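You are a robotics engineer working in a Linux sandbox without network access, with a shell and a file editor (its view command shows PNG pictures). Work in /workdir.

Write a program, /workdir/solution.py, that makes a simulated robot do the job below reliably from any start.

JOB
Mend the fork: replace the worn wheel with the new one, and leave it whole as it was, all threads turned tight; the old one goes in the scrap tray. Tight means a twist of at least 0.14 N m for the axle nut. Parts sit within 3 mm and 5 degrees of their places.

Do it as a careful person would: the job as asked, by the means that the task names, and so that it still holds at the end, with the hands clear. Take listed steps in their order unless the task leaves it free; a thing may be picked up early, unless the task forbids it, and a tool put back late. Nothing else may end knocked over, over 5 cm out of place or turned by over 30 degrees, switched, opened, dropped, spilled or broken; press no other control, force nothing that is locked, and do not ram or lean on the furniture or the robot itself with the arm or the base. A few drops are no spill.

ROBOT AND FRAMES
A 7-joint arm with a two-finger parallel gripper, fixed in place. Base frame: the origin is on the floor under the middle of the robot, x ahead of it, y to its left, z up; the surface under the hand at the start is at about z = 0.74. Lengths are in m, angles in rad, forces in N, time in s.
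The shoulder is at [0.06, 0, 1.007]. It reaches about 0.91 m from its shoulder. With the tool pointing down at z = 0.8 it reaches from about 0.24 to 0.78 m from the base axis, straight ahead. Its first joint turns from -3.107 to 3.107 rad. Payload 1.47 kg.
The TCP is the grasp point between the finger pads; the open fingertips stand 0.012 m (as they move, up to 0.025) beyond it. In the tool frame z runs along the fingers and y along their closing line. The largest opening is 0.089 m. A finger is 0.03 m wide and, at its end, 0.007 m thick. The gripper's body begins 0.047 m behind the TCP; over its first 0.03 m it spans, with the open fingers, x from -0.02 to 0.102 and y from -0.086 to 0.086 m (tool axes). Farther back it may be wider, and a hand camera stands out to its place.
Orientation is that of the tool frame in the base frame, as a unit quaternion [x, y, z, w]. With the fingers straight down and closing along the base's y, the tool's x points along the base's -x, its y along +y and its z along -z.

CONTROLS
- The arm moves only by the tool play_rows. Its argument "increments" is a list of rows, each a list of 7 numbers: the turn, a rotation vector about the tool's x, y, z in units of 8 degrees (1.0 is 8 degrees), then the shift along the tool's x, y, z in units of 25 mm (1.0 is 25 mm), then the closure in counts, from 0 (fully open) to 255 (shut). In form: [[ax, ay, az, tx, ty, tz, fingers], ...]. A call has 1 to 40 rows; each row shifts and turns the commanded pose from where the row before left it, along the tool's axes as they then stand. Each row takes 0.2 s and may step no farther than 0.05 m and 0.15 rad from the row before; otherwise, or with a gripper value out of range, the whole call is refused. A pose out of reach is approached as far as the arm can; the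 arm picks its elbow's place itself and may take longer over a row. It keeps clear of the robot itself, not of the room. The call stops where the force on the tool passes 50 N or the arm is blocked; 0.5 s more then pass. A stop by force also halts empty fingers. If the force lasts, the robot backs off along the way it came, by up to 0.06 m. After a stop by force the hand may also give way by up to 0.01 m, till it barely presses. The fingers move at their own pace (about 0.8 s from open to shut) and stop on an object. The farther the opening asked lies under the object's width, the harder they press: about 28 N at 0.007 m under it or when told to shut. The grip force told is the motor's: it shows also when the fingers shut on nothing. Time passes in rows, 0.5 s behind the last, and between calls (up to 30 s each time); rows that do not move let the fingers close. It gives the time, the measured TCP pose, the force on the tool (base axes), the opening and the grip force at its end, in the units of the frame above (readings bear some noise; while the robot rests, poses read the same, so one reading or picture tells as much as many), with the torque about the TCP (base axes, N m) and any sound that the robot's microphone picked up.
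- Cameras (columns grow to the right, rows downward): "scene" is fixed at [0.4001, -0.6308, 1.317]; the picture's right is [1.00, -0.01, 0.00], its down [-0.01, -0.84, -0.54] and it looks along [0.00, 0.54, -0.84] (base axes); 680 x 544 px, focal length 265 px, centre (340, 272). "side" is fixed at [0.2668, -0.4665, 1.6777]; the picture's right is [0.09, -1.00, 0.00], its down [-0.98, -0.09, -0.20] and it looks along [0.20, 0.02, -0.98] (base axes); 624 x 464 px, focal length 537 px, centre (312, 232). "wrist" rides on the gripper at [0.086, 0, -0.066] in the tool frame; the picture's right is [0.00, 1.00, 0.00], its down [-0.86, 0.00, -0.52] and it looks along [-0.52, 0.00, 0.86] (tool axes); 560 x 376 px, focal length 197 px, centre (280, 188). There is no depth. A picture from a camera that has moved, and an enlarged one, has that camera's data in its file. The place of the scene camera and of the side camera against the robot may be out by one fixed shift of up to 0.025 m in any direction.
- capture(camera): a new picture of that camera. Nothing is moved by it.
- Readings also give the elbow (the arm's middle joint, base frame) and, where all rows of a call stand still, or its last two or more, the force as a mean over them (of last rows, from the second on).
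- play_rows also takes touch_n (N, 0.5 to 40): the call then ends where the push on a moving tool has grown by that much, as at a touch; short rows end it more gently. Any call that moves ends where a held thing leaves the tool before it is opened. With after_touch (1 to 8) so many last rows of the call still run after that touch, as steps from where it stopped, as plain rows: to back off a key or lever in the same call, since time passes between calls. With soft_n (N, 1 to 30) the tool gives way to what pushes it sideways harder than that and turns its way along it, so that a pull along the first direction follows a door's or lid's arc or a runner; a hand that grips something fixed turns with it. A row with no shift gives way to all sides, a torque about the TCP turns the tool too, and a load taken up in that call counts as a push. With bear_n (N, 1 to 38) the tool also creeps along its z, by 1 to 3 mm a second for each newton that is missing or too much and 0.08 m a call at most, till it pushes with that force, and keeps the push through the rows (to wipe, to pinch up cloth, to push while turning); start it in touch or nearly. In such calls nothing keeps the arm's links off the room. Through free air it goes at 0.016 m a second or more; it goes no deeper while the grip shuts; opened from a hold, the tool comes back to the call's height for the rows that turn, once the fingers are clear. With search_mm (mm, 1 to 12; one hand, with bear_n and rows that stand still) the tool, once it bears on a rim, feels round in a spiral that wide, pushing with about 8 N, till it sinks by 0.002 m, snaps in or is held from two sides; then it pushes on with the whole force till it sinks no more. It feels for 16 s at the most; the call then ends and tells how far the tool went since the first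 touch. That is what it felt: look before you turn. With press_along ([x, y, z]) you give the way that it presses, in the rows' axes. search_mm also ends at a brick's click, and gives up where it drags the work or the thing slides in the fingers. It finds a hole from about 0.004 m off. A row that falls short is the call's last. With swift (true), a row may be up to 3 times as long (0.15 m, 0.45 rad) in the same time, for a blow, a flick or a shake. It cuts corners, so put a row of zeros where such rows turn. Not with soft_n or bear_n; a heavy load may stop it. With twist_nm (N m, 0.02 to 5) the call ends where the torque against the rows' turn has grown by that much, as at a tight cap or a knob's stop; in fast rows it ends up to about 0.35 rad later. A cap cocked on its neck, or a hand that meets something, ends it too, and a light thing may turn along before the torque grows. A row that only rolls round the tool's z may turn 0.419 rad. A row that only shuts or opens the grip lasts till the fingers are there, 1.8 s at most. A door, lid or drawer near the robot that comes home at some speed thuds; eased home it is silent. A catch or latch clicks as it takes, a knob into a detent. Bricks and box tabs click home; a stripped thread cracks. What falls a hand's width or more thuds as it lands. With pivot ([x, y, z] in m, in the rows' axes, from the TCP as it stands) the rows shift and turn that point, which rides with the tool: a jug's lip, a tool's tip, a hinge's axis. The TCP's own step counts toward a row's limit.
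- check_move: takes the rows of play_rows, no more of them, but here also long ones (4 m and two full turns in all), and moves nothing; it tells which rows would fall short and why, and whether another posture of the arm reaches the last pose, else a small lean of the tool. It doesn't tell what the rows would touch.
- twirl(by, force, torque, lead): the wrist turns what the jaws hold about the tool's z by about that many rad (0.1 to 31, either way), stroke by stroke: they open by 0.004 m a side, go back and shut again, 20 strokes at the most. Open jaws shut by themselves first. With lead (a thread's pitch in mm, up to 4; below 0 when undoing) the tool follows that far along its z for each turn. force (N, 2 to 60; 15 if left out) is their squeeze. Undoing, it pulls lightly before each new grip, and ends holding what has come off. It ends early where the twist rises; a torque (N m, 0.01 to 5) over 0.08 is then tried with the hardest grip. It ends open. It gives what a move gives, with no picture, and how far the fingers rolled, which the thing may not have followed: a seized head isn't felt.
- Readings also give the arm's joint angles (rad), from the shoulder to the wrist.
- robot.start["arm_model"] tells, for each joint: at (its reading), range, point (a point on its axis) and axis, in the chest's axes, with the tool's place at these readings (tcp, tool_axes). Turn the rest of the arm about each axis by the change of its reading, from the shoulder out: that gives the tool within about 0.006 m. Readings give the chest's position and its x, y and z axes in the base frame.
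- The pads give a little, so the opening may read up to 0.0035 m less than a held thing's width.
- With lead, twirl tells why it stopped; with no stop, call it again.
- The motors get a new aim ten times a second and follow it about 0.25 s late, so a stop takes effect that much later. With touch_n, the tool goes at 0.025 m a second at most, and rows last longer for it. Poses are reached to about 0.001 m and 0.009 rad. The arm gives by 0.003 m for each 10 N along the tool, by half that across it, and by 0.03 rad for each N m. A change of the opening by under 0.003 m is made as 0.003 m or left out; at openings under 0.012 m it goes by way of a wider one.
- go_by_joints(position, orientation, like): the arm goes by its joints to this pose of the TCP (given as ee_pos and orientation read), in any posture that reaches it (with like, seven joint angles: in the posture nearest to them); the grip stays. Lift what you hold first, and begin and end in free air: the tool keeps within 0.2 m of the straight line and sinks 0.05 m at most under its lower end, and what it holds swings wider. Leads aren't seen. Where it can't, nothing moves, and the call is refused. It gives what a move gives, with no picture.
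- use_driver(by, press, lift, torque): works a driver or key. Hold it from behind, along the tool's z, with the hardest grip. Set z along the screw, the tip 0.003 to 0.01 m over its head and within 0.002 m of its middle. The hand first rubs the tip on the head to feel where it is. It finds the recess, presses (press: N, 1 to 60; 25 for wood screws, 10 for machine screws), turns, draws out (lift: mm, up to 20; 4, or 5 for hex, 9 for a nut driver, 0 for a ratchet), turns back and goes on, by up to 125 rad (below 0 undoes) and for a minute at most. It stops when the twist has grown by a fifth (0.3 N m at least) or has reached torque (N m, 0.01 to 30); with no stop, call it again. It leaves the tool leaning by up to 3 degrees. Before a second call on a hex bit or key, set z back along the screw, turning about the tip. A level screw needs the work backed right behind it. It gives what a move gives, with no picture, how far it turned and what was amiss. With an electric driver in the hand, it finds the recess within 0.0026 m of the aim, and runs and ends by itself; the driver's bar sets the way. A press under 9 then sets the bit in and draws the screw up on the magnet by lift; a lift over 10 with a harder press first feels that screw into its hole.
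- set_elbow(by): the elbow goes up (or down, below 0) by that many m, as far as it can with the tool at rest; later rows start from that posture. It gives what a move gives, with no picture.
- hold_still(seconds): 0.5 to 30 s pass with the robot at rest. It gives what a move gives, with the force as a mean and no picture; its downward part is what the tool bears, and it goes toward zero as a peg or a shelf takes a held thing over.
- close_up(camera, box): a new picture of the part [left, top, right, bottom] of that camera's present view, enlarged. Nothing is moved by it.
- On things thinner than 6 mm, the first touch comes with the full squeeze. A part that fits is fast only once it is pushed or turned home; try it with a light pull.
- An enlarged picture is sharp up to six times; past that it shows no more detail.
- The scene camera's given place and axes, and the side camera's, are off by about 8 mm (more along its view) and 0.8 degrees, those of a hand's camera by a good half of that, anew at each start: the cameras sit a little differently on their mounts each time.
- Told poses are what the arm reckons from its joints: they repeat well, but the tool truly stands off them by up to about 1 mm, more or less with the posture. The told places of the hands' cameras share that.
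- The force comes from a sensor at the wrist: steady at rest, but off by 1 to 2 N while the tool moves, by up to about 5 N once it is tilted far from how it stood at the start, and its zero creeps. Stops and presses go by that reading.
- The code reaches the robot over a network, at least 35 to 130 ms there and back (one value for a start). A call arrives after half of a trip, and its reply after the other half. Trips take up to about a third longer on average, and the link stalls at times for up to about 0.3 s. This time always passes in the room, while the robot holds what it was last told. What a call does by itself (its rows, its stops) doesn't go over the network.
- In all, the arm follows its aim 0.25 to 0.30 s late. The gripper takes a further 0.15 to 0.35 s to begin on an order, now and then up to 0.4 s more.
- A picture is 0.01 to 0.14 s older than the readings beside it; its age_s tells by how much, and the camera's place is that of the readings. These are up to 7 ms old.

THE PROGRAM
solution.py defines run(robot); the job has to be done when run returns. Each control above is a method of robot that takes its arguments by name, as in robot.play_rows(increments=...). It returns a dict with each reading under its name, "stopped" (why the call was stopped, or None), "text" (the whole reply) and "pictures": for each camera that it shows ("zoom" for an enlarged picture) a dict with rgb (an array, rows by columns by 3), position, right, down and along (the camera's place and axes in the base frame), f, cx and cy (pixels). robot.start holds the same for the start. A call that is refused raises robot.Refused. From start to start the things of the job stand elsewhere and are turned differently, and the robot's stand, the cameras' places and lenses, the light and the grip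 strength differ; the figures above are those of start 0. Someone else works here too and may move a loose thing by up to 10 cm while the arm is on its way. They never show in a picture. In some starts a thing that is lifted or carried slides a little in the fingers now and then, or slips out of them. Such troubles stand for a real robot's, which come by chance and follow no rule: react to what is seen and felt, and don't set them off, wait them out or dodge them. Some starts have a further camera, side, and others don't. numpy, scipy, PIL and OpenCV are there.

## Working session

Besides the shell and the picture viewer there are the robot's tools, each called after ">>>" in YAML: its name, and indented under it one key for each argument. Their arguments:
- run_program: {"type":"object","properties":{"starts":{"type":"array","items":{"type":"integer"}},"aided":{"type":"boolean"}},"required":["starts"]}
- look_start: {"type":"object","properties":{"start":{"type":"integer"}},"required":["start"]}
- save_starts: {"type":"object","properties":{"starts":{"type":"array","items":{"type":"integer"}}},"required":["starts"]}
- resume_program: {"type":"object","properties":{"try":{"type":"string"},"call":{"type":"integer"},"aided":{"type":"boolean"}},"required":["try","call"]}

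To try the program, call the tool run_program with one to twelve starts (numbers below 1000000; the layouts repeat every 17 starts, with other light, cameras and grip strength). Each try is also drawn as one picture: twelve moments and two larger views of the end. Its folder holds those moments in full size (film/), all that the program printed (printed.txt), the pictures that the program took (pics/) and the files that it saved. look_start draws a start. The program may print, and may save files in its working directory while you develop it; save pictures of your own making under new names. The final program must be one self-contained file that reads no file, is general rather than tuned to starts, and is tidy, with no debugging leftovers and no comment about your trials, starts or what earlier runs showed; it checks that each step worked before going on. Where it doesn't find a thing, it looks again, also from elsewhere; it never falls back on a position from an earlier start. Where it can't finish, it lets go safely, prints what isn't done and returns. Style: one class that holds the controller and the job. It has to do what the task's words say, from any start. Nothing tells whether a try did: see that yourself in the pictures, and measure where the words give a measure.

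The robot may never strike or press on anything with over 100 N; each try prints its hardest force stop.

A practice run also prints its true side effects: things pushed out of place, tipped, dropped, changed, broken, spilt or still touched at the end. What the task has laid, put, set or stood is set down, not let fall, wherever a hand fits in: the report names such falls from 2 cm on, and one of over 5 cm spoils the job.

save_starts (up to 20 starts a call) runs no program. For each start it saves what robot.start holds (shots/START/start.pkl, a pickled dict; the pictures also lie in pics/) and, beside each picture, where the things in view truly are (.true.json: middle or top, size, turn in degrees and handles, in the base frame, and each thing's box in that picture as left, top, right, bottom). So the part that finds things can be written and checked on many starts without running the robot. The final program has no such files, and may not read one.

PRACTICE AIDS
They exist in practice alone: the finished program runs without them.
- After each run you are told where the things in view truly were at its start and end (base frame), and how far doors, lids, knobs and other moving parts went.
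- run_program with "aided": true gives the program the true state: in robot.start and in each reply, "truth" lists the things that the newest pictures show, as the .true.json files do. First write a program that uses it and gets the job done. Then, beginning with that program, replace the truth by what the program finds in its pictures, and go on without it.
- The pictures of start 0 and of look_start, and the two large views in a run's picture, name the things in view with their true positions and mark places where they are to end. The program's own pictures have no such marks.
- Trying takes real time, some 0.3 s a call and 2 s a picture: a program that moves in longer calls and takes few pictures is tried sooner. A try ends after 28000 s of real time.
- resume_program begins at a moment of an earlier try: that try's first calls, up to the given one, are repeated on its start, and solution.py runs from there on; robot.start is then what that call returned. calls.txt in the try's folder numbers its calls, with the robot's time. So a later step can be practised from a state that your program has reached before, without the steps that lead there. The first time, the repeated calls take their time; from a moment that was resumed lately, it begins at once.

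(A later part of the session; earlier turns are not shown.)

```bash
cd /workdir && wc -l main.py devtail.py && sed -n 1,420p main.py
```

```text
  903 main.py
   62 devtail.py
  965 total
"""Replaces the worn wheel of a fork that stands in its holder.

Things are found by fitting models of their edges to pictures. The wrist camera is first calibrated on the
fork itself. Every part is measured before it is gripped and again in the fingers, and is lowered by touch.
Poses are 4 x 4 matrices in the base frame. The fork's frame has its origin on the table under the axle and
its x along the leg; a part's frame has its origin at the foot of its bore.
"""
from itertools import product
from types import SimpleNamespace

import cv2
import numpy as np
from scipy import ndimage
from scipy.spatial.transform import Rotation

UP = np.array([0.0, 0.0, 1.0])
TABLE = 0.74                # roughly; the true height is felt
OPEN = 0.0887               # the widest opening of the fingers
TIPS = 0.0248               # the shut fingertips stand this far beyond the TCP
ROLL_LIMIT = 2.7            # of the last joint, with a margin
REACH, WRIST = 0.708, 0.247  # from the shoulder to the wrist, and from there to the TCP
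CARRY_HEIGHT = 0.135        # of the TCP over the table: a held part clears the fork
LOOKOUT_HEIGHT = 0.30       # the fingers clear all that stands on the table
AXLE_TOP = 0.0862
TRAY_FLOOR = 0.004
PITCH = 0.00125
TIGHT = 0.16                # N m, with a margin over what the job asks
GOOD_FIT = 0.55             # the share of a model's edges that must be seen
MAP_CELL, MAP_CELLS = 0.004, 220

# Colour cues, as weights on white-balanced red, green and blue. ANY takes a step in any colour.
RED = (1.0, -1.5, 0.5)
YELLOW = (-0.1, 1.1, -1.0)
BLUE = (-1.0, 0.0, 1.0)
LIGHT = (1 / 3, 1 / 3, 1 / 3)
DARK = (-1 / 3, -1 / 3, -1 / 3)
ANY = (0.0, 0.0, 0.0)


# ---------------------------------------------------------------- poses

def wrap(angle):
    return (angle + np.pi) % (2 * np.pi) - np.pi


def frame(position=(0, 0, 0), turn=(0, 0, 0)):
    """A pose from a position and a rotation vector."""
    pose = np.eye(4)
    pose[:3, :3] = Rotation.from_rotvec(turn).as_matrix()
    pose[:3, 3] = position
    return pose


def pointing_down(position, yaw):
    return frame(position, yaw * UP) @ frame(turn=(np.pi, 0, 0))


def between(first, second):
    """The second pose in the frame of the first."""
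    return np.linalg.inv(first) @ second


def nudged(pose, change):
    """The pose, shifted and turned along its own axes."""
    return pose @ frame(change[:3], change[3:])


def lifted(pose, height):
    return frame(height * UP) @ pose


def at_height(pose, z):
    return lifted(pose, z - pose[2, 3])


def apply(pose, points):
    return np.asarray(points) @ pose[:3, :3].T + pose[:3, 3]


def turn_of(pose):
    return Rotation.from_matrix(pose[:3, :3]).as_rotvec()


def yaw_of(pose):
    return np.arctan2(pose[1, 0], pose[0, 0])


def tilt_of(pose):
    return np.arccos(min(1.0, abs(pose[2, 2])))


def distance(first, second):
    return np.linalg.norm(first[:3, 3] - second[:3, 3])


# ---------------------------------------------------------------- models

def arc(radius, z, cue, wall=0.0, centre=(0, 0), span=(0, 2 * np.pi), count=40):
    """Edge points (place, outward normal, height of the wall below, cue) on a circle; the cue is higher inside."""
    angles = span[0] + (span[1] - span[0]) * (np.arange(count) + 0.5) / count
    return np.array([[centre[0] + radius * c, centre[1] + radius * s, z, c, s, 0, wall, *cue]
                     for c, s in zip(np.cos(angles), np.sin(angles))])


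def line(start, end, z, cue, wall, count=24):
    """Edge points on a straight line; the cue is higher on its left."""
    start, along = np.array(start), np.subtract(end, start)
    normal = np.array([along[1], -along[0]]) / np.linalg.norm(along)
    return np.array([[*(start + along * (k + 0.5) / count), z, *normal, 0, wall, *cue] for k in range(count)])


def rectangle(x0, x1, half, z, cue, corner):
    """Edge points on the top of a block, without its corners."""
    return np.vstack([line((x0 + corner, -half), (x1 - corner, -half), z, cue, z),
                      line((x1, corner - half), (x1, half - corner), z, cue, z),
                      line((x1 - corner, half), (x0 + corner, half), z, cue, z),
                      line((x0, half - corner), (x0, corner - half), z, cue, z)])


def raised(edges, height):
    return edges + np.eye(10)[2] * height


def corners(block):
    x0, x1, half, top = block
    return np.array(list(product((x0, x1), (-half, half), (0, top))))


NUT_TOP = np.vstack([arc(0.01275, 0.013, YELLOW, count=61), arc(0.00434, 0.013, ANY, count=30)])
LEG_TOP = np.vstack([arc(0.0179, 0.01, RED, 0.01, span=(np.pi / 2, 1.5 * np.pi), count=28),
                     line((0, -0.0179), (0.061, -0.0179), 0.01, RED, 0.01),
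                     line((0.0621, -0.017), (0.0621, 0.017), 0.01, RED, 0.01, count=20),
                     line((0.061, 0.0179), (0, 0.0179), 0.01, RED, 0.01),
                     arc(0.0035, 0.01, ANY, centre=(0.0533, -0.01), count=14),
                     arc(0.0035, 0.01, ANY, centre=(0.0533, 0.01), count=14)])
HUB = np.vstack([arc(0.00427, 0.035, DARK, count=30), arc(0.00964, 0.035, LIGHT)])
ALL_YAWS = np.arange(72) * np.pi / 36

# edges: what is fitted; patch: x, z and radius of a ring that shows the cue; grid, yaws: how it is searched
# for; blocks: its bulk, as x from, x to, half width and top; grip: the TCP's place when it is held; width and
# opening: of the fingers on it and around it; seat: the height of its foot in the fork.
NUT = SimpleNamespace(
    name='axle nut', patch=(0, 0.013, 0.0085), cue=YELLOW, grid=0.0015, yaws=[0.0],
    edges=np.vstack([arc(0.01275, 0.013, YELLOW, 0.0105, count=61), arc(0.00434, 0.013, ANY, count=30)]),
    blocks=[(-0.013, 0.013, 0.013, 0.013)], grip=(0, 0, 0.0273), width=0.0257, opening=0.048, seat=0.077)
LEG = SimpleNamespace(
    name='fork leg', patch=(0.026, 0.01, 0.011), cue=RED, grid=0.003, yaws=ALL_YAWS,
    edges=np.vstack([LEG_TOP, arc(0.00453, 0.01, ANY, count=20)]),
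    blocks=[(-0.018, 0.062, 0.018, 0.01)], grip=(0.024, 0, 0.0265), width=0.036, opening=0.056, seat=0.067)
NEW = SimpleNamespace(
    name='new wheel', patch=(0, 0.0235, 0.032), cue=BLUE, grid=0.0025, yaws=[0.0],
    edges=np.vstack([HUB, arc(0.027, 0.0238, np.negative(BLUE), count=50), arc(0.03785, 0.0224, BLUE, 0.021, count=50)]),
    blocks=[(-0.038, 0.038, 0.038, 0.035)], grip=(0, 0, 0.021), width=0.0756, opening=OPEN, seat=0.031)
OLD = SimpleNamespace(**dict(
    vars(NEW), name='worn wheel', patch=(0, 0.035, 0.007), cue=LIGHT,
    edges=np.vstack([HUB, arc(0.027, 0.0238, DARK, count=50), arc(0.03785, 0.0224, ANY, 0.021, count=50)])))
TRAY = SimpleNamespace(
    name='scrap tray', patch=(0, 0.02, 0.048), cue=YELLOW, grid=0.005, yaws=ALL_YAWS[:36],
    edges=rectangle(-0.0565, 0.0565, 0.0673, 0.0275, YELLOW, 0.014), blocks=[(-0.0575, 0.0575, 0.0675, 0.028)])
FORK = SimpleNamespace(
    name='fork', patch=(0.038, 0.077, 0.008), cue=RED, grid=0.003, yaws=ALL_YAWS,
    edges=np.vstack([rectangle(-0.049, 0.0992, 0.0555, 0.0074, DARK, 0.002),
                     raised(LEG_TOP, LEG.seat), raised(NUT_TOP, NUT.seat)]),
    blocks=[(-0.049, 0.099, 0.056, 0.008), (-0.038, 0.038, 0.038, 0.06), (-0.018, 0.105, 0.02, 0.096),
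            (0.06, 0.105, 0.04, 0.085)])


def hand_points(gap):
    """Points on the outside of the fingers and under the gripper's body, in the tool frame."""
    fingers = [(x, side * (gap / 2 + out), z) for x, side, (out, z) in
               product((-0.015, 0.015), (-1, 1), ((0.007, 0.022), (0.014, 0.0), (0.03, -0.025)))]
    return np.array(fingers + list(product(np.linspace(-0.02, 0.11, 7), np.linspace(-0.086, 0.086, 9), [-0.047])))


# ---------------------------------------------------------------- pictures

def white_of(picture):
    """The colour of the bright, nearly grey surfaces that fill much of a wide picture."""
    pixels = picture['rgb'][::4, ::4].reshape(-1, 3) + 1.0
    pixels = pixels[pixels.sum(axis=1) >= np.median(pixels.sum(axis=1))]
    tint = np.ptp(pixels, axis=1) / pixels.max(axis=1)
    return np.median(pixels[tint <= np.quantile(tint, 0.7)], axis=0)


def make_view(picture, white, correction=np.eye(4)):
    told = np.eye(4)
    told[:3] = np.column_stack([picture[key] for key in ('right', 'down', 'along', 'position')])
    image = cv2.GaussianBlur((picture['rgb'] / white).astype(np.float32), (0, 0), 0.7)
    return SimpleNamespace(image=image, told=told, pose=told @ correction, f=picture['f'],
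                           centre=np.array([picture['cx'], picture['cy']]) - 0.5)


def project(view, points):
    local = (points - view.pose[:3, 3]) @ view.pose[:3, :3]
    return view.centre + view.f * local[..., :2] / np.maximum(local[..., 2:], 1e-3)


def colours(view, pixels):
    """The colours at a grid of pixels; NaN outside the picture."""
    return cv2.remap(view.image, pixels.astype(np.float32), None, cv2.INTER_LINEAR,
                     borderMode=cv2.BORDER_CONSTANT, borderValue=(np.nan,) * 3)


def contrast(edges, inner, outer):
    """How much each edge's cue falls from the inner colours to the outer ones (edges by samples by 3)."""
    step = inner - outer
    signed = np.einsum('nkc,nc->nk', step, edges[:, 7:])
    return np.where(edges[:, 7:].any(axis=1)[:, None], signed, np.linalg.norm(step, axis=2) / 1.7)


def seek(thing, view, around, radius, most=3):
    """The likeliest poses of a level thing near a point, with its foot at that point's height; best first."""
    steps = np.arange(-radius, radius, thing.grid)
    places = np.stack(np.meshgrid(steps, steps, [0.0]), axis=-1).reshape(-1, 3)
    places = around + places[np.linalg.norm(places, axis=1) <= radius]
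    ring = arc(thing.patch[2], thing.patch[1], ANY, count=10)[:, :3]
    shown = np.concatenate([colours(view, project(view, some[:, None] + ring))
                            for some in np.array_split(places, len(places) // 30000 + 1)])
    share = np.mean(shown @ thing.cue > 0.25 * (shown.max(axis=2) + 0.1), axis=1)
    places = places[np.argsort(-share)[:min(30000, np.sum(share >= 0.5))]]
    if not len(places):
        return []
    edges, scores = thing.edges[::3], []
    for yaw in thing.yaws:
        turn = frame(turn=yaw * UP)
        points = places[:, None] + apply(turn, edges[:, :3] - (thing.patch[0], 0, 0))
        normals = apply(turn, edges[:, 3:6])
        points[..., 2] -= edges[:, 6] * (np.sum((view.pose[:3, 3] - points) * normals, axis=2) > 0)
        inner, outer = (colours(view, project(view, points + side * thing.grid * normals)).swapaxes(0, 1)
                        for side in (-1, 1))
        step = contrast(edges, inner, outer) / (np.maximum(inner, outer).max(axis=2) + 0.1)
        scores.append(np.clip(np.nan_to_num(step) / 0.3, -0.5, 1).mean(axis=0))
    yaws, scores, poses = np.asarray(thing.yaws)[np.argmax(scores, axis=0)], np.max(scores, axis=0), []
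    while len(poses) < most and scores.max() > 0.25:
        best = np.argmax(scores)
        poses.append(frame(places[best], yaws[best] * UP) @ frame((-thing.patch[0], 0, 0)))
        scores[np.linalg.norm(places - places[best], axis=1) < 0.03] = 0
    return poses


def match(edges, pose, view, reach):
    """Looks across each edge, within reach, for the step in colour that belongs to it."""
    eye = between(pose, view.pose)[:3, 3]
    facing = np.sum((eye - edges[:, :3]) * edges[:, 3:6], axis=1) > 0
    points = edges[:, :3] - np.outer(edges[:, 6] * facing, UP)      # a wall in view ends at its foot
    pixels = project(view, apply(pose, points))
    tangents = project(view, apply(pose, points + 1e-4 * np.cross(UP, edges[:, 3:6]))) - pixels
    lengths = np.linalg.norm(tangents, axis=1, keepdims=True) + 1e-9
    normals, scale = tangents[:, ::-1] * (-1, 1) / lengths, np.median(lengths) / 1e-4
    span = np.clip(reach * scale, 2, 80)
    offsets = np.arange(-np.ceil(span) - 2, np.ceil(span) + 2.1, 0.5)
    profile = colours(view, pixels[:, None] + offsets[:, None] * normals[:, None])
    inside = np.isfinite(profile).all(axis=(1, 2))
    profile, offsets = np.nan_to_num(profile), offsets[3:-3]
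    steps = contrast(edges, profile[:, :-4], profile[:, 4:]) / (profile.max(axis=2).mean(axis=1)[:, None] + 0.1)
    peaks = (steps[:, 1:-1] > steps[:, :-2]) & (steps[:, 1:-1] >= steps[:, 2:])
    best = np.argmax(peaks * steps[:, 1:-1] * np.exp(-(offsets / span) ** 2), axis=1)
    before, peak, after = (steps[np.arange(len(edges)), best + k] for k in range(3))
    shift = offsets[best] + 0.25 * np.clip((after - before) / (2 * peak - before - after + 1e-9), -1, 1)
    weights = np.clip((peak - 0.04) / 0.08, 0, 1) * inside * peaks.any(axis=1)
    return SimpleNamespace(points=points, normals=normals, pixels=pixels + shift[:, None] * normals,
                           weights=weights, scale=scale)


def misses(found, pose, view):
    """How far, in metres, the edges lie from the steps that were found for them."""
    return np.sum((project(view, apply(pose, found.points)) - found.pixels) * found.normals, axis=1) / found.scale


def settle(errors_of, weights, start, spread, tolerance):
    """Robust least squares; spread tells how far each unknown may plausibly lie from zero."""
    values, spread = np.array(start, float), np.array(spread)
    for _ in range(4):
        errors = errors_of(values)
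        slopes = np.column_stack([(errors_of(values + step) - errors) / 1e-3 for step in np.diag(spread) * 1e-3])
        trust = weights / (1 + (errors / tolerance) ** 2) ** 2 / (3 * tolerance) ** 2
        normal = slopes.T @ (slopes * trust[:, None]) + np.eye(len(values))
        values -= spread * np.linalg.solve(normal, slopes.T @ (trust * errors) + values / spread)
    return values


def fit(thing, pose, view, depth=0.004, tilt=0.04):
    """Refines a thing's pose on its edges; gives it with the share of the edges that agree."""
    spread = (0.005, 0.005, depth, tilt, tilt, 0.08 if len(thing.yaws) > 1 else 1e-5)
    change = np.zeros(6)
    for reach in (max(0.004, 2 * thing.grid), 0.004, 0.0025, 0.0015, 0.001, 0.0007):
        found = match(thing.edges, nudged(pose, change), view, reach)
        change = settle(lambda values: misses(found, nudged(pose, values), view), found.weights, change, spread,
                        max(0.4 * reach, 0.8 / found.scale))
    pose = nudged(pose, change)
    close = np.abs(misses(found, pose, view)) < max(0.0005, 0.25 * thing.grid, 1 / found.scale)
    return pose, float(np.mean(found.weights * close))


def best_fit(thing, guesses, view, enough=1.0, **freedom):
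    """The best of the fits from several guesses, or the first that is good enough."""
    best = (None, 0.0)
    for guess in guesses:
        best = max(best, fit(thing, guess, view, **freedom), key=lambda result: result[1])
        if best[1] >= enough:
            break
    return best


def calibrate(views, poses):
    """The camera's correction and the fork's pose that agree with the fork as fitted in each view."""
    found = [match(FORK.edges, pose, view, 0.0008) for view, pose in zip(views, poses)]
    middle = frame(np.mean([pose[:3, 3] for pose in poses], axis=0), yaw_of(poses[-1]) * UP)

    def errors_of(values):
        for view in views:
            view.pose = nudged(view.told, values[:6])
        return np.concatenate([misses(f, nudged(middle, values[6:]), view) for f, view in zip(found, views)])

    weights, values = np.concatenate([f.weights for f in found]), np.zeros(12)
    for tolerance in (0.02, 0.004, 0.001, 0.0004):
        values = settle(errors_of, weights, values, [0.008] * 3 + [0.012] * 3 + [0.01] * 3 + [1e-5, 1e-5, 0.05], tolerance)
    agreement = np.average(np.abs(errors_of(values)) < 0.0007, weights=weights)
    return frame(values[:3], values[3:6]), nudged(middle, values[6:]), agreement


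def map_table(view, fork, known):
    """For a grid in the fork's frame, the distance to the nearest clutter or table edge; negative beyond it."""
    light = cv2.GaussianBlur(view.image.mean(axis=2), (0, 0), 0.7)
    slope = np.hypot(*np.gradient(np.log(light + 0.02)))
    tint = np.ptp(view.image, axis=2) / (view.image.max(axis=2) + 0.1)
    clutter = ((slope > 0.028) | (tint > 0.2) | (light < 0.35)).astype(np.uint8)
    for thing, pose in known:
        for x0, x1, half, top in thing.blocks:
            outline = project(view, apply(pose, corners((x0 - 0.01, x1 + 0.01, half + 0.01, top))))
            cv2.fillConvexPoly(clutter, cv2.convexHull(outline.astype(np.int32)), 0)
    labels = ndimage.label(clutter)[0]
    clutter[np.bincount(labels.ravel())[labels] < 20] = 0
    steps = (np.arange(MAP_CELLS) - MAP_CELLS // 2) * MAP_CELL
    grid = apply(fork, np.stack(np.meshgrid(steps, steps, [0.0], indexing='ij'), axis=-1)[:, :, 0])
    bare = cv2.remap(clutter, project(view, grid).astype(np.float32), None, cv2.INTER_NEAREST, borderValue=1) == 0
    labels = ndimage.label(ndimage.distance_transform_edt(bare) > 6)[0]       # no leaking through narrow gaps
    bare &= ndimage.distance_transform_edt(labels != labels[MAP_CELLS // 2, MAP_CELLS // 2]) <= 9
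    return (ndimage.distance_transform_edt(bare) - ndimage.distance_transform_edt(~bare)) * MAP_CELL


# ---------------------------------------------------------------- the robot

class ForkRepair:
    """The controller and the job. InterruptedError marks a mishap that calls for another try at the same
    part, RuntimeError one that ends the job."""

    def __init__(self, robot):
        self.robot = robot
        self.reading = robot.start
        self.aim = self.tool
        self.closure = 0
        self.shoulder = np.add(robot.start['chest position'], robot.start['arm_model']['point'][1])
        picture = robot.start['pictures']['wrist']
        self.white = white_of(picture)
        self.lens = make_view(picture, self.white)
        self.camera_on_tool = between(self.tool, self.lens.told)
        self.correction = np.eye(4)
        self.table = TABLE
        self.fork = None
        self.room = None
        self.where = {}         # the last known pose of each loose thing, by name
        self.taken_spots = []   # places on the table where something unseen was in the way
        self.held = None
        self.in_hand = None     # the held part's pose in the tool frame

    # ------------------------------------------------------------ moving

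    @property
    def tool(self):
        return frame(self.reading['ee_pos'], Rotation.from_quat(self.reading['orientation']).as_rotvec())

    @property
    def working_yaw(self):
        """The hand's yaw at the fork: the fingers close across the leg, the camera is on the open side."""
        return yaw_of(self.fork) + np.pi

    def bearing(self, pose):
        return np.arctan2(pose[1, 3] - self.shoulder[1], pose[0, 3] - self.shoulder[0])

    def roll(self, pose):
        """How far the last joint is turned from the middle of its range at this pose."""
        return wrap(yaw_of(pose) - self.bearing(pose))

    def within_reach(self, pose):
        """The pose, leaning outward about the TCP as far as the arm needs to get there."""
        offset = pose[:3, 3] - self.shoulder
        excess = np.hypot(*offset[:2]) - np.sqrt(REACH ** 2 - (offset[2] + WRIST) ** 2)
        lean = np.arcsin(np.clip(excess / WRIST, 0, 0.6))
        leaning = frame(turn=lean * np.cross(offset, UP) / np.hypot(*offset[:2])) @ pose
        leaning[:3, 3] = pose[:3, 3]
        return leaning

    def command(self, control, **arguments):
        self.reading = getattr(self.robot, control)(**arguments)
        if self.held and self.reading['finger_gap'] < self.held.width - 0.004:
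            self.lose_part()
        return self.reading['stopped']

    def lose_part(self):
        part, self.held, self.aim = self.held, None, self.tool
        self.where[part.name] = at_height(self.tool @ self.in_hand, self.table)
        raise InterruptedError(f'the {part.name} slipped out of the fingers')

    def rows_to(self, goal, step):
        """Rows along a straight line, turning the way round that keeps the last joint in its range."""
        start, wound = self.aim, -self.reading['joint angles'][6]
        spin = self.roll(goal) - wound - wrap(self.roll(start) - wound) + wrap(self.bearing(goal) - self.bearing(start))
        if abs(wrap(spin)) < 0.2:
            spin = wrap(spin)
        lean = turn_of(between(frame(turn=spin * UP) @ start, goal))
        count = int(max(1, np.ceil(distance(start, goal) / step), np.ceil((abs(spin) + np.linalg.norm(lean)) / 0.14)))
        rows, last = [], start
        for share in np.arange(1, count + 1) / count:
            pose = frame(turn=share * spin * UP) @ start @ frame(turn=share * lean)
            pose[:3, 3] = (1 - share) * start[:3, 3] + share * goal[:3, 3]
            change, last = between(last, pose), pose
            rows.append([*(turn_of(change) / np.radians(8)).tolist(), *(change[:3, 3] / 0.025).tolist(), self.closure])
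        return rows
```

```bash
cd /workdir && sed -n 420,1100p main.py
```

```text
    def move(self, pose, step=0.03, **guard):
        """Goes straight to a pose; tells whether it got there without being stopped."""
        goal = self.within_reach(pose)
        for _ in range(2):
            start, rows = self.aim[:3, 3], self.rows_to(goal, step)
            for first in range(0, len(rows), 40):
                stopped = self.command('play_rows', increments=rows[first:first + 40], **guard)
                if stopped:
                    self.aim = self.tool
                    if 'as much as was asked' in stopped:       # a touch leaves the aim on its line
                        way = (goal[:3, 3] - start) / (np.linalg.norm(goal[:3, 3] - start) + 1e-9)
                        self.aim[:3, :3] = goal[:3, :3]
                        self.aim[:3, 3] = start + way * ((self.aim[:3, 3] - start) @ way)
                    return False
            error = between(goal, self.tool)
            if np.linalg.norm(error[:3, 3]) < 0.002 and np.linalg.norm(turn_of(error)) < 0.02:
                self.aim = goal @ frame(0.3 * error[:3, 3], 0.3 * turn_of(error))
                return True
            self.aim = self.tool
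        return distance(goal, self.tool) < 0.004

    def rise(self, height=CARRY_HEIGHT):
        if self.aim[2, 3] < self.table + height - 0.002:
            self.move(at_height(self.aim, self.table + height), step=0.02)

    def travel(self, pose):
        """Goes to a pose at or over the carrying height: up, across, down."""
        height = max(pose[2, 3], self.aim[2, 3], self.table + CARRY_HEIGHT)
        self.rise(height - self.table)
        self.move(at_height(pose, height))
        if height > pose[2, 3] + 0.002:
            self.move(pose)

    def set_fingers(self, gap):
        self.closure = int(np.clip(round(255 * (1 - gap / OPEN)), 0, 255))
        self.command('play_rows', increments=[[0, 0, 0, 0, 0, 0, self.closure]])

    def grips(self, part):
        return abs(self.reading['finger_gap'] - part.width) < 0.003 and self.reading['gripper_force'] > 8

    # ------------------------------------------------------------ looking

    def look(self):
        return make_view(self.robot.capture(camera='wrist')['pictures']['wrist'], self.white, self.correction)

    def zoom(self, thing, pose, margin=0.008):
        """An enlarged picture of the place where a thing is expected."""
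        self.lens.pose = self.tool @ self.camera_on_tool @ self.correction
        points = apply(pose, thing.edges[:, :3])
        pixels = project(self.lens, np.vstack([points + side * margin * axis for side in (-1, 1) for axis in np.eye(3)]))
        size = np.array(self.lens.image.shape[1::-1])
        half = size / 2 * np.clip(np.max(np.ptp(pixels, axis=0) / size) * 1.1, 1 / 6, 1)
        middle = np.clip((pixels.min(axis=0) + pixels.max(axis=0)) / 2, half, size - half)
        reply = self.robot.close_up(camera='wrist', box=[int(edge) for edge in (*(middle - half), *(middle + half))])
        return make_view(reply['pictures']['zoom'], self.white, self.correction)

    def measure(self, thing, pose, least=GOOD_FIT):
        """The exact pose of a thing that is about at this pose, or None if it isn't there."""
        guesses = [lifted(pose, height) for height in (0, 0.004, -0.004)]
        pose, quality = best_fit(thing, guesses, self.zoom(thing, pose), enough=0.65)
        return pose if quality >= least else None

    def measure_fork(self, rough, radius, least):
        """The fork's pose as the camera sees it now, and that view; the camera's height may be off."""
        view = self.zoom(FORK, rough, radius)
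        around = apply(rough, (FORK.patch[0], 0, 0))
        guesses = [pose for height in (0, -0.01, 0.01) for pose in seek(FORK, view, around + height * UP, 2 * radius, 1)]
        pose, quality = best_fit(FORK, guesses, view, depth=0.01, tilt=0.02)
        return (pose if quality >= least else None), view

    def measure_in_hand(self):
        """Updates the held part's pose in the fingers; tells whether it was seen."""
        pose = self.tool @ self.in_hand
        slides = [self.tool @ frame((x, 0, z)) @ frame(self.in_hand[:3, 3], (0, tip, 0)) @ frame(turn=turn_of(self.in_hand))
                  for tip, x, z in product((0, 0.15, -0.15), (0, 0.005, -0.005), (0, 0.004, 0.008))]
        pose, quality = best_fit(self.held, slides, self.zoom(self.held, pose), enough=0.7, tilt=0.08)
        if quality >= GOOD_FIT:
            self.in_hand = between(self.tool, pose)
        return quality >= GOOD_FIT

    def lookouts(self, thing):
        """Poses to look from: over where the thing was, from several sides, then over the whole table."""
        places = [apply(self.fork, (x, -0.08, LOOKOUT_HEIGHT)) for x in (-0.08, 0.08, 0.2)]
        if thing.name in self.where:
            x, y, _ = apply(self.where[thing.name], (thing.patch[0], 0, 0))
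            places = [(x, y, self.table + height) for height in (CARRY_HEIGHT + 0.005, 0.24)] + places
        for place in places:
            bearing = self.bearing(frame(place))
            first = np.clip(wrap(self.working_yaw - bearing), -ROLL_LIMIT, ROLL_LIMIT)
            for roll in (first, first - 2.2 * np.sign(first)):
                yield pointing_down(place, bearing + roll)

    def spot(self, thing, view):
        """Finds a thing in a wide view, on the table or on the fork; None if it isn't there."""
        last = self.where.get(thing.name, self.fork)
        on_fork = [] if thing is TRAY else [(self.fork[:3, 3] + height * UP, 0.09) for height in (0.03, 0.055, 0.08)]
        floor = at_height(last, self.table)[:3, 3]
        for around, radius in [(floor, 0.14), (floor, 0.35)] + on_fork:
            for guess in seek(thing, view, around, radius, 2):
                pose = self.measure(thing, guess)
                if pose is not None and pose[2, 3] > self.table - 0.006 and (
                        thing is TRAY or self.room_at(pose[None, :3, 3])[0] > -0.03):
                    return pose
        return None

    def locate(self, thing):
        """Finds a loose thing, looking from one place after another."""
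        for lookout in self.lookouts(thing):
            self.travel(lookout)
            pose = self.measure(thing, self.where[thing.name]) if thing.name in self.where else None
            if pose is None:
                pose = self.spot(thing, self.look())
            if pose is not None:
                self.where[thing.name] = pose
                return pose
        raise RuntimeError(f'the {thing.name} was not found')

    # ------------------------------------------------------------ keeping clear

    def room_at(self, points):
        cells = apply(np.linalg.inv(self.fork), points)[:, :2] / MAP_CELL + MAP_CELLS // 2
        return ndimage.map_coordinates(self.room, cells.T, order=1, mode='nearest')

    def clearance(self, points, *ignored):
        """How far these points stay from the fork, the loose things, the clutter and the table's edge."""
        gaps = [np.min(self.room_at(points) + 0.6 * (points[:, 2] - self.table))]
        obstacles = [(thing, self.where[thing.name]) for thing in (NUT, LEG, NEW, OLD, TRAY)
                     if thing.name in self.where and all(thing is not other for other in ignored)]
        for thing, pose in [(FORK, self.fork)] + obstacles + [(NEW, spot) for spot in self.taken_spots]:
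            x, y, z = apply(np.linalg.inv(pose), points).T
            gaps += [np.min(np.max([x0 - x, x - x1, np.abs(y) - half, z - top], axis=0)) for x0, x1, half, top in thing.blocks]
        return min(gaps)

    def roomiest(self, poses, gap, *ignored):
        """These tool poses in order of merit: first room for the hand, then little turning."""
        def merit(pose):
            room = self.clearance(apply(self.within_reach(pose), hand_points(gap)), *ignored)
            return min(room, 0.02) - 0.002 * abs(wrap(yaw_of(pose) - self.working_yaw))
        return sorted((pose for pose in poses if abs(self.roll(pose)) <= ROLL_LIMIT), key=merit, reverse=True)

    # ------------------------------------------------------------ handling parts

    def seat(self, part):
        return lifted(self.fork, part.seat)

    def on_axle(self, pose):
        return np.linalg.norm(between(self.fork, pose)[:2, 3]) < 0.003 and tilt_of(pose) < 0.1

    def grasp_of(self, part, pose, yaw):
        """The tool's pose for holding a part: square to it, at about this yaw."""
        level = frame(pose[:3, 3], yaw_of(pose) * UP)
        base = at_height(pose if tilt_of(pose) > 0.05 else level, max(pose[2, 3], self.table))
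        turn = wrap(yaw - yaw_of(pose))
        return base @ pointing_down(part.grip, np.pi * round(turn / np.pi) if part is LEG else turn)

    def approach(self, part, attempt):
        """Brings the open fingers round a part; gives the part's pose, or None if it has moved or is blocked."""
        pose = self.locate(part)
        if self.on_axle(pose):
            yaw = self.working_yaw
        else:
            grasps = [self.grasp_of(part, pose, yaw) for yaw in self.working_yaw + ALL_YAWS[::3]]
            grasps = self.roomiest(grasps, part.opening, part)
            yaw = yaw_of(grasps[min(3 * attempt, len(grasps) - 1)])
        self.set_fingers(part.opening)
        self.travel(at_height(self.grasp_of(part, pose, yaw), self.table + CARRY_HEIGHT))
        for height in (part.blocks[0][3] + 0.008, 0.0):
            grasp = self.grasp_of(part, pose, yaw)
            self.move(grasp @ frame((0, 0, -height)), step=0.005, touch_n=5)
            expected, pose = pose, self.measure(part, pose, least=0.45)
            if pose is None or distance(pose, expected) > 0.005:
                return None
        return pose if distance(self.tool, grasp) < 0.003 else None

    def take(self, part):
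        """Grips a part wherever it lies and lifts it."""
        for attempt in range(5):
            pose = self.approach(part, attempt)
            if pose is not None:
                self.set_fingers(part.width - 0.008)
                if self.grips(part):
                    return self.lift(part, pose)
                self.set_fingers(part.opening)
        raise RuntimeError(f'the {part.name} could not be gripped')

    def lift(self, part, pose):
        self.held, self.in_hand = part, between(self.tool, pose)
        self.measure_in_hand()
        if not self.move(at_height(self.aim, self.table + CARRY_HEIGHT), step=0.005, touch_n=15):
            self.move(at_height(self.aim, self.table + part.grip[2] + (pose[2, 3] - self.table)), step=0.003, touch_n=6)
            self.release()
            raise InterruptedError(f'the {part.name} does not come free')

    def holding_at(self, pose):
        """The tool's pose that puts the held part at this pose."""
        return pose @ np.linalg.inv(self.in_hand)

    def turned_for(self, pose, yaw):
        """A pose for a round part that lets the hand keep this yaw."""
        return pose @ frame(turn=(yaw - yaw_of(self.holding_at(pose))) * UP)

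    def foot_over(self, pose):
        return (self.tool @ self.in_hand)[2, 3] - pose[2, 3]

    def bring_over(self, pose, height):
        """Brings the held part over a pose; tells whether it hangs there free and well seen."""
        self.travel(at_height(self.holding_at(pose), self.table + CARRY_HEIGHT))
        self.measure_in_hand()
        free = self.move(lifted(self.holding_at(pose), height), step=0.005, touch_n=5)
        return self.measure_in_hand() and free

    def lower_onto(self, pose, force):
        """Lowers the held part till it bears; gives how high over the pose it then is (endless if it met nothing)."""
        if self.move(lifted(self.holding_at(pose), -0.008), step=0.002, touch_n=force):
            return np.inf
        return self.foot_over(pose)

    def release(self, gap=None):
        part, self.held = self.held, None
        self.where[part.name] = self.tool @ self.in_hand
        self.set_fingers(gap or part.opening)
        self.rise()

    def parking_spot(self, part):
        """A bare place on the table near the fork, with room for the part and the hand."""
        outline = np.vstack([corners(part.blocks[0]), [part.grip]]) * (1, 1, 0)

        def merit(pose):
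            tool = self.grasp_of(part, pose, self.working_yaw)
            if abs(self.roll(tool)) > ROLL_LIMIT or tilt_of(self.within_reach(lifted(tool, 0.11))) > 0.01:
                return -np.inf
            room = min(self.clearance(apply(pose, outline), part) - 0.025,
                       self.clearance(apply(tool, hand_points(part.opening)), part))
            return min(room, 0.02) - 0.04 * distance(pose, self.fork)

        places = product(np.arange(-0.2, 0.24, 0.01), np.arange(-0.15, 0.06, 0.01), [0.0])
        return max((self.fork @ frame(place) for place in places), key=merit)

    def park(self, part):
        """Sets the held part down on the table."""
        for _ in range(3):
            spot = self.parking_spot(part)
            pose = self.turned_for(spot, self.working_yaw)
            self.bring_over(pose, 0.012)
            if self.foot_over(pose) < 0.018 and self.lower_onto(pose, 3) < 0.005:
                return self.release()
            self.taken_spots.append(spot)
        raise RuntimeError(f'no place was found to set the {part.name} down')

    def transfer(self, part, put):
        """Takes a part and puts it somewhere, anew after each mishap."""
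        for _ in range(4):
            try:
                if not self.held:
                    self.take(part)
                return put(part)
            except InterruptedError as mishap:
                print(f'Trying again: {mishap}.')
        raise RuntimeError(f'the {part.name} could not be put in its place')

    # ------------------------------------------------------------ the steps of the job

    def fork_candidates(self):
        """Rough poses of the fork: from the first pictures, then from new ones with the hand elsewhere."""
        pictures = self.robot.start['pictures']
        for bearing in (0.0, 0.8, -0.8, 1.6, -1.6, None):
            fits = []
            for picture in pictures.values():
                view = make_view(picture, white_of(picture))
                fits += [fit(FORK, pose, view, depth=0.015, tilt=0.01)
                         for pose in seek(FORK, view, np.append(self.shoulder[:2], TABLE), 0.8)]
            for pose, quality in sorted(fits, key=lambda result: -result[1])[:3]:
                if quality > 0.4:
                    yield frame((*pose[:2, 3], TABLE), yaw_of(pose) * UP)
            if bearing is not None:
                x, y = self.shoulder[:2] + 0.42 * np.array([np.cos(bearing), np.sin(bearing)])
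                self.travel(pointing_down((x, y, TABLE + LOOKOUT_HEIGHT), bearing + 2.4))
                pictures = {name: self.robot.capture(camera=name)['pictures'][name] for name in pictures}

    def find_fork(self):
        """Finds the fork and gives a wide picture of the table round it."""
        for rough in self.fork_candidates():
            self.fork = rough
            self.travel(next(self.lookouts(FORK)))
            picture = self.robot.capture(camera='wrist')['pictures']['wrist']
            self.white = white_of(picture)
            pose, _ = self.measure_fork(rough, 0.035, 0.6)
            if pose is not None:
                self.fork = frame(pose[:3, 3], yaw_of(pose) * UP)
                return picture
        raise RuntimeError('the fork was not found')

    def calibrate_camera(self):
        """Sees the fork from all round, which fixes the camera's place on the hand and the fork's on the table."""
        first = self.roll(pointing_down(self.fork[:3, 3], self.working_yaw))
        for height, shift in ((0.16, 0.0), (0.175, 0.4), (0.15, -0.4)):
            place = np.append(apply(self.fork, (0.02, 0, 0))[:2], TABLE + height)
            views, poses = [], []
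            for roll in (*(np.sign(first) * np.array([2.1, 0.0, -2.1]) + shift), first):
                self.travel(pointing_down(place, self.bearing(frame(place)) + roll))
                pose, view = self.measure_fork(self.fork, 0.012, 0.45)
                if pose is not None:
                    views.append(view)
                    poses.append(pose)
            if len(views) == 4:
                correction, fork, agreement = calibrate(views, poses)
                if agreement > 0.8:
                    self.correction, self.fork = correction, fork
                    return
        raise RuntimeError('the fork could not be measured')

    def feel_nut(self, margin):
        """How far the nut's top lies over where it is thought to be when it is home."""
        top = pointing_down(apply(self.seat(NUT), (0, 0, NUT.blocks[0][3] + TIPS)), self.working_yaw)
        self.move(lifted(top, margin))
        self.set_fingers(0)
        if self.move(lifted(top, -margin), step=0.002, touch_n=3):
            raise RuntimeError('the nut was not felt on the axle')
        height = self.tool[2, 3] - top[2, 3]
        self.move(lifted(self.aim, 0.02), step=0.01)
        return height

    def survey(self):
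        picture = self.find_fork()
        self.calibrate_camera()
        height = self.feel_nut(0.025)
        self.correction[:3, 3] += height * UP @ (self.tool @ self.camera_on_tool)[:3, :3]
        self.fork = lifted(self.fork, height)
        self.table = self.fork[2, 3]
        view = make_view(picture, self.white, self.correction)
        known = [(FORK, self.fork)]
        for thing in (NEW, TRAY):
            pose, quality = best_fit(thing, seek(thing, view, self.fork[:3, 3], 0.4, 2), view, depth=0.001, tilt=0.005)
            if quality > 0.4:
                self.where[thing.name] = pose
                known.append((thing, pose))
        self.room = map_table(view, self.fork, known)
        for thing in (NEW, TRAY):
            if thing.name not in self.where:
                self.locate(thing)
        self.where.update({part.name: self.seat(part) for part in (OLD, LEG, NUT)})

    def twirl(self, foot, **arguments):
        """Turns the nut, whose foot is at this height over its seat; gives its new height and why it stopped."""
        self.move(self.grasp_of(NUT, lifted(self.seat(NUT), foot), yaw_of(self.aim)), step=0.003, touch_n=10)
        stopped = self.command('twirl', **arguments) or ''
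        self.aim = self.tool
        self.closure = round(255 * (1 - self.reading['finger_gap'] / OPEN))
        foot -= self.reading['fingers rolled'] * PITCH / (2 * np.pi)
        return float(np.clip(foot, 0, AXLE_TOP - NUT.seat)), stopped

    def unscrew(self, foot=0.0):
        """Turns the nut off its thread; it ends in the fingers or loose on the axle's tip."""
        self.set_fingers(NUT.opening)
        self.travel(at_height(self.grasp_of(NUT, self.seat(NUT), self.working_yaw), self.table + CARRY_HEIGHT))
        for _ in range(8):
            foot, stopped = self.twirl(foot, by=-31, force=40, lead=-1000 * PITCH)
            if 'come off' in stopped:
                self.where[NUT.name] = lifted(self.seat(NUT), foot)
                if self.grips(NUT):
                    self.closure = round(255 * (1 - (NUT.width - 0.008) / OPEN))
                    self.held, self.in_hand = NUT, np.linalg.inv(pointing_down(NUT.grip, 0.0))
                return
        raise RuntimeError('the nut did not come off its thread')

    def remove_nut(self):
        self.unscrew()
        self.transfer(NUT, self.park)

    def scrap(self, wheel):
        """Sets the held wheel down in the tray, with the fingers toward the tray's far ends."""
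        for _ in range(4):
            tray = self.locate(TRAY)
            floor = lifted(frame(tray[:2, 3].tolist() + [self.table]), TRAY_FLOOR)
            turns = [half + turn for half in (0, np.pi) for turn in (0, -0.3, 0.3, -0.6, 0.6)]
            tools = [self.grasp_of(wheel, floor, yaw_of(tray) + turn) for turn in turns]
            pose = self.turned_for(floor, yaw_of(self.roomiest(tools, wheel.opening, wheel, TRAY)[0]))
            self.bring_over(pose, TRAY.blocks[0][3] + 0.014)
            now = self.measure(TRAY, tray, least=0.35)
            if now is not None and distance(now, tray) < 0.008 and self.lower_onto(pose, 4) < 0.014:
                self.release(wheel.width + 0.008)
                if not self.is_scrapped():
                    raise InterruptedError('the worn wheel is not in the tray')
                return
        raise RuntimeError('the worn wheel could not be set down in the tray')

    def is_scrapped(self):
        offset = between(self.locate(TRAY), self.locate(OLD))[:3, 3]
        return bool(np.all(np.abs(offset) < (0.025, 0.035, 0.012)))

    def thread_on(self, part, rest):
        """Lowers the held part over the axle till its foot is at most this far over its seat."""
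        for _ in range(3):
            yaw = self.working_yaw
            pose = self.seat(part) if part is LEG else self.turned_for(self.seat(part), yaw)
            hover = AXLE_TOP - part.seat + 0.006
            seen = self.bring_over(pose, hover)
            slid = np.linalg.norm(np.linalg.inv(self.in_hand)[:3, 3] - part.grip)
            if not seen or tilt_of(self.in_hand) > 0.1 or slid > 0.008:
                break
            self.move(lifted(self.holding_at(pose), hover), step=0.002)
            if self.lower_onto(lifted(pose, rest - 0.002), 6) <= 0.002:
                return
            self.command('play_rows', increments=[[0, 0, 0, 0, 0, 0, self.closure]] * 15, bear_n=10, search_mm=4)
            self.aim = self.tool
            self.measure_in_hand()
            if self.foot_over(pose) <= rest:
                return
        self.park(part)
        raise InterruptedError(f'the {part.name} did not go onto the axle')

    def mount(self, part):
        self.thread_on(part, 0.002)
        self.release()
        pose = self.measure(part, self.seat(part))
        if pose is None or distance(pose, self.seat(part)) > 0.003 or np.linalg.norm(turn_of(between(pose, self.seat(part)))) > 0.06:
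            raise InterruptedError(f'the {part.name} does not sit in its place')

    def twist_of_nut(self):
        """Twists the nut on with the hardest grip; gives the twist that it held against."""
        self.set_fingers(0)
        twist, zero = 0.0, self.reading['torque'][2]
        for _ in range(4):
            self.command('play_rows', increments=[[0, 0, 0.5, 0, 0, 0, 255]])
            twist = max(twist, self.reading['torque'][2] - zero)
        self.set_fingers(NUT.opening)
        self.aim = self.tool
        return twist

    def screw_on(self, nut):
        self.thread_on(nut, AXLE_TOP - nut.seat)
        foot, self.held = self.foot_over(self.seat(nut)), None
        self.where[nut.name] = self.seat(nut)
        for _ in range(7):
            foot, stopped = self.twirl(foot, by=31, force=20, torque=TIGHT + 0.01, lead=1000 * PITCH)
            if stopped and self.twist_of_nut() >= TIGHT:
                break
        else:
            raise RuntimeError('the nut did not come tight')
        self.rise()
        foot = self.feel_nut(0.015)
        if foot > 0.002:
            self.unscrew(foot)
            raise InterruptedError('the nut came tight before it was home')

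    def finish(self):
        self.set_fingers(OPEN)
        if not self.is_scrapped():
            self.transfer(OLD, self.scrap)
        self.rise(0.24)

    def let_go(self):
        """Sets down what is held, if it can, and takes the hand clear."""
        try:
            if self.held:
                self.park(self.held)
        except (RuntimeError, InterruptedError, self.robot.Refused):
            if self.held:
                self.move(at_height(self.aim, self.table + self.held.grip[2] - 0.005), step=0.003, touch_n=3)
        self.held = None
        self.set_fingers(min(OPEN, self.reading['finger_gap'] + 0.012))
        self.rise(0.24)

    def work(self):
        steps = [('find the fork and its parts', self.survey),
                 ('take the axle nut off', self.remove_nut),
                 ('take the fork leg off', lambda: self.transfer(LEG, self.park)),
                 ('put the worn wheel in the scrap tray', lambda: self.transfer(OLD, self.scrap)),
                 ('fit the new wheel', lambda: self.transfer(NEW, self.mount)),
                 ('put the fork leg back', lambda: self.transfer(LEG, self.mount)),
                 ('screw the axle nut tight', lambda: self.transfer(NUT, self.screw_on)),
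                 ('check the tray and clear the hand', self.finish)]
        for number, (_, step) in enumerate(steps):
            try:
                step()
            except (RuntimeError, InterruptedError, self.robot.Refused) as trouble:
                print(f'Stopped: {trouble}. Not done: {"; ".join(name for name, _ in steps[number:])}.')
                return self.let_go()
        print('Done: the new wheel is fitted, the nut is home and tight, and the worn wheel lies in the tray.')


def run(robot):
    ForkRepair(robot).work()
```

```bash
cd /workdir && cat devtail.py && ls runs | tail -20 && ls runs/016_start34
```

```text
# ---- development logging
import builtins, time, traceback
def log(*a):
    with open('log.txt','a') as f: builtins.print(*a,file=f)
def print(*a):
    log('PRINT',*a); builtins.print(*a)
np.set_printoptions(precision=1,suppress=True,linewidth=200)
NAMES={'fork leg':'red fork leg'}
class Spy:
    def __init__(s,r): s.r=r; s.T={}; s.Refused=r.Refused; s.start=r.start; s.n=0; s.t=0; s.note(r.start)
    def note(s,o):
        for t in o.get('truth') or []:
            if 'centre' in t: s.T[t['name']]=t
    def __getattr__(s,name):
        def f(**k):
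            o=getattr(s.r,name)(**k); s.n+=1; s.note(o); s.t=o.get('time_s',s.t)
            if o['stopped'] and ('as much as was asked' not in o['stopped'] or k.get('touch_n',0)>=5): log('    stop',s.n,name,k.get('touch_n'),o['stopped'][:110],o.get('ee_pos'),o.get('force'))
            if name=='twirl': log('    twirl',s.n,o['fingers rolled'],o['ee_pos'],o['finger_gap'],o['force'],s.T.get('axle nut',{}).get('centre'))
            if 'search_mm' in k: log('    search',s.n,o.get('the tool went since the first touch'),o['ee_pos'],o['force'])
            if 'microphone' in o['text'] or 'sound' in o['text'].lower(): log('    sound',s.n,[l for l in o['text'].split('\n') if 'sound' in l.lower() or 'microphone' in l])
            return o
        return f
def traced(cls):
    def desc(self,x):
        if isinstance(x,np.ndarray) and x.shape==(4,4):
            if self.fork is None: return str(x[:3,3]*1000)
            d=between(self.fork,x); return f'{d[:3,3]*1000} y{np.degrees(yaw_of(d)):.1f} t{np.degrees(tilt_of(x)):.1f}'
        if isinstance(x,SimpleNamespace): return getattr(x,'name','view')
        if isinstance(x,tuple): return ' '.join(desc(self,y) for y in x)
        if isinstance(x,float): return f'{x:.4f}'
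        if callable(x): return x.__name__
        return str(x)[:60] if not isinstance(x,dict) else 'pic'
    def err(self,thing,pose):
        t=self.robot.T.get(NAMES.get(thing.name,thing.name))
        if t is None or pose is None: return ''
        b=thing.blocks[0]; c=apply(pose,[(b[0]+b[1])/2,0,b[3]/2]); return f'err {(c-t["centre"])@self.fork[:3,:3]*1000} true tilt {t["tilt"]}'
    def wrapit(name):
        f=getattr(cls,name)
        def g(self,*a,**k):
            if name in('transfer','unscrew','finish','survey'): log(f'== {self.robot.n} {self.robot.t:.0f}s',name,desc(self,a))
            Q.clear(); r=f(self,*a,**k); q=' '.join(f'q{x:.2f}' for x in Q[-1:])
            if name=='measure': log('  measure',self.robot.n,a[0].name,q,desc(self,r),err(self,a[0],r))
            elif name=='measure_in_hand': log('  inhand',self.robot.n,q,(np.linalg.inv(self.in_hand)[:3,3]-self.held.grip)*1000,f't{np.degrees(tilt_of(self.in_hand)):.1f}',self.reading['finger_gap'],'F',self.reading['force'],err(self,self.held,self.tool@self.in_hand))
            elif name=='measure_fork': log('  fork',self.robot.n,q,desc(self,r[0]))
            elif name=='survey': log('  corr',self.correction[:3,3]*1000,np.degrees(turn_of(self.correction))*100,'fork',self.fork[:3,3]*1000,np.degrees(yaw_of(self.fork)),{k:desc(self,v) for k,v in self.where.items() if k in('new wheel','scrap tray')}); cv2.imwrite('room.png',np.clip(128+self.room*2000,0,255).astype(np.uint8))
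            elif name=='lower_onto': log('  lower',self.robot.n,f'{r*1000:.1f}','off',between(a[0],self.tool@self.in_hand)[:2,3]*1000,self.reading['force'])
            elif name not in('transfer','unscrew','finish'): log(' ',name,self.robot.n,desc(self,r))
            return r
        setattr(cls,name,g)
    for n in('transfer','unscrew','finish','survey','measure','measure_in_hand','measure_fork','lower_onto','parking_spot','feel_nut','twist_of_nut','spot','is_scrapped'): wrapit(n)
Q=[]
_best=best_fit
def best_fit(*a,**k):
    r=_best(*a,**k); Q.append(r[1]); return r
traced(ForkRepair)
def run(robot):
    s=Spy(robot)
    try: ForkRepair(s).work()
    except Exception: log(traceback.format_exc()); raise
    log('END',s.n,s.t,time.process_time())
014_start6
014_start7
014_start8
014_start9
015_start19
015_start20
015_start21
015_start23
015_start24
015_start25
015_start26
015_start27
015_start29
015_start30
015_start32
015_start33
016_start34
016_start39
016_start41
016_start45
calls.txt
film
film.png
log.txt
pics
printed.txt
room.png
solution.py
```

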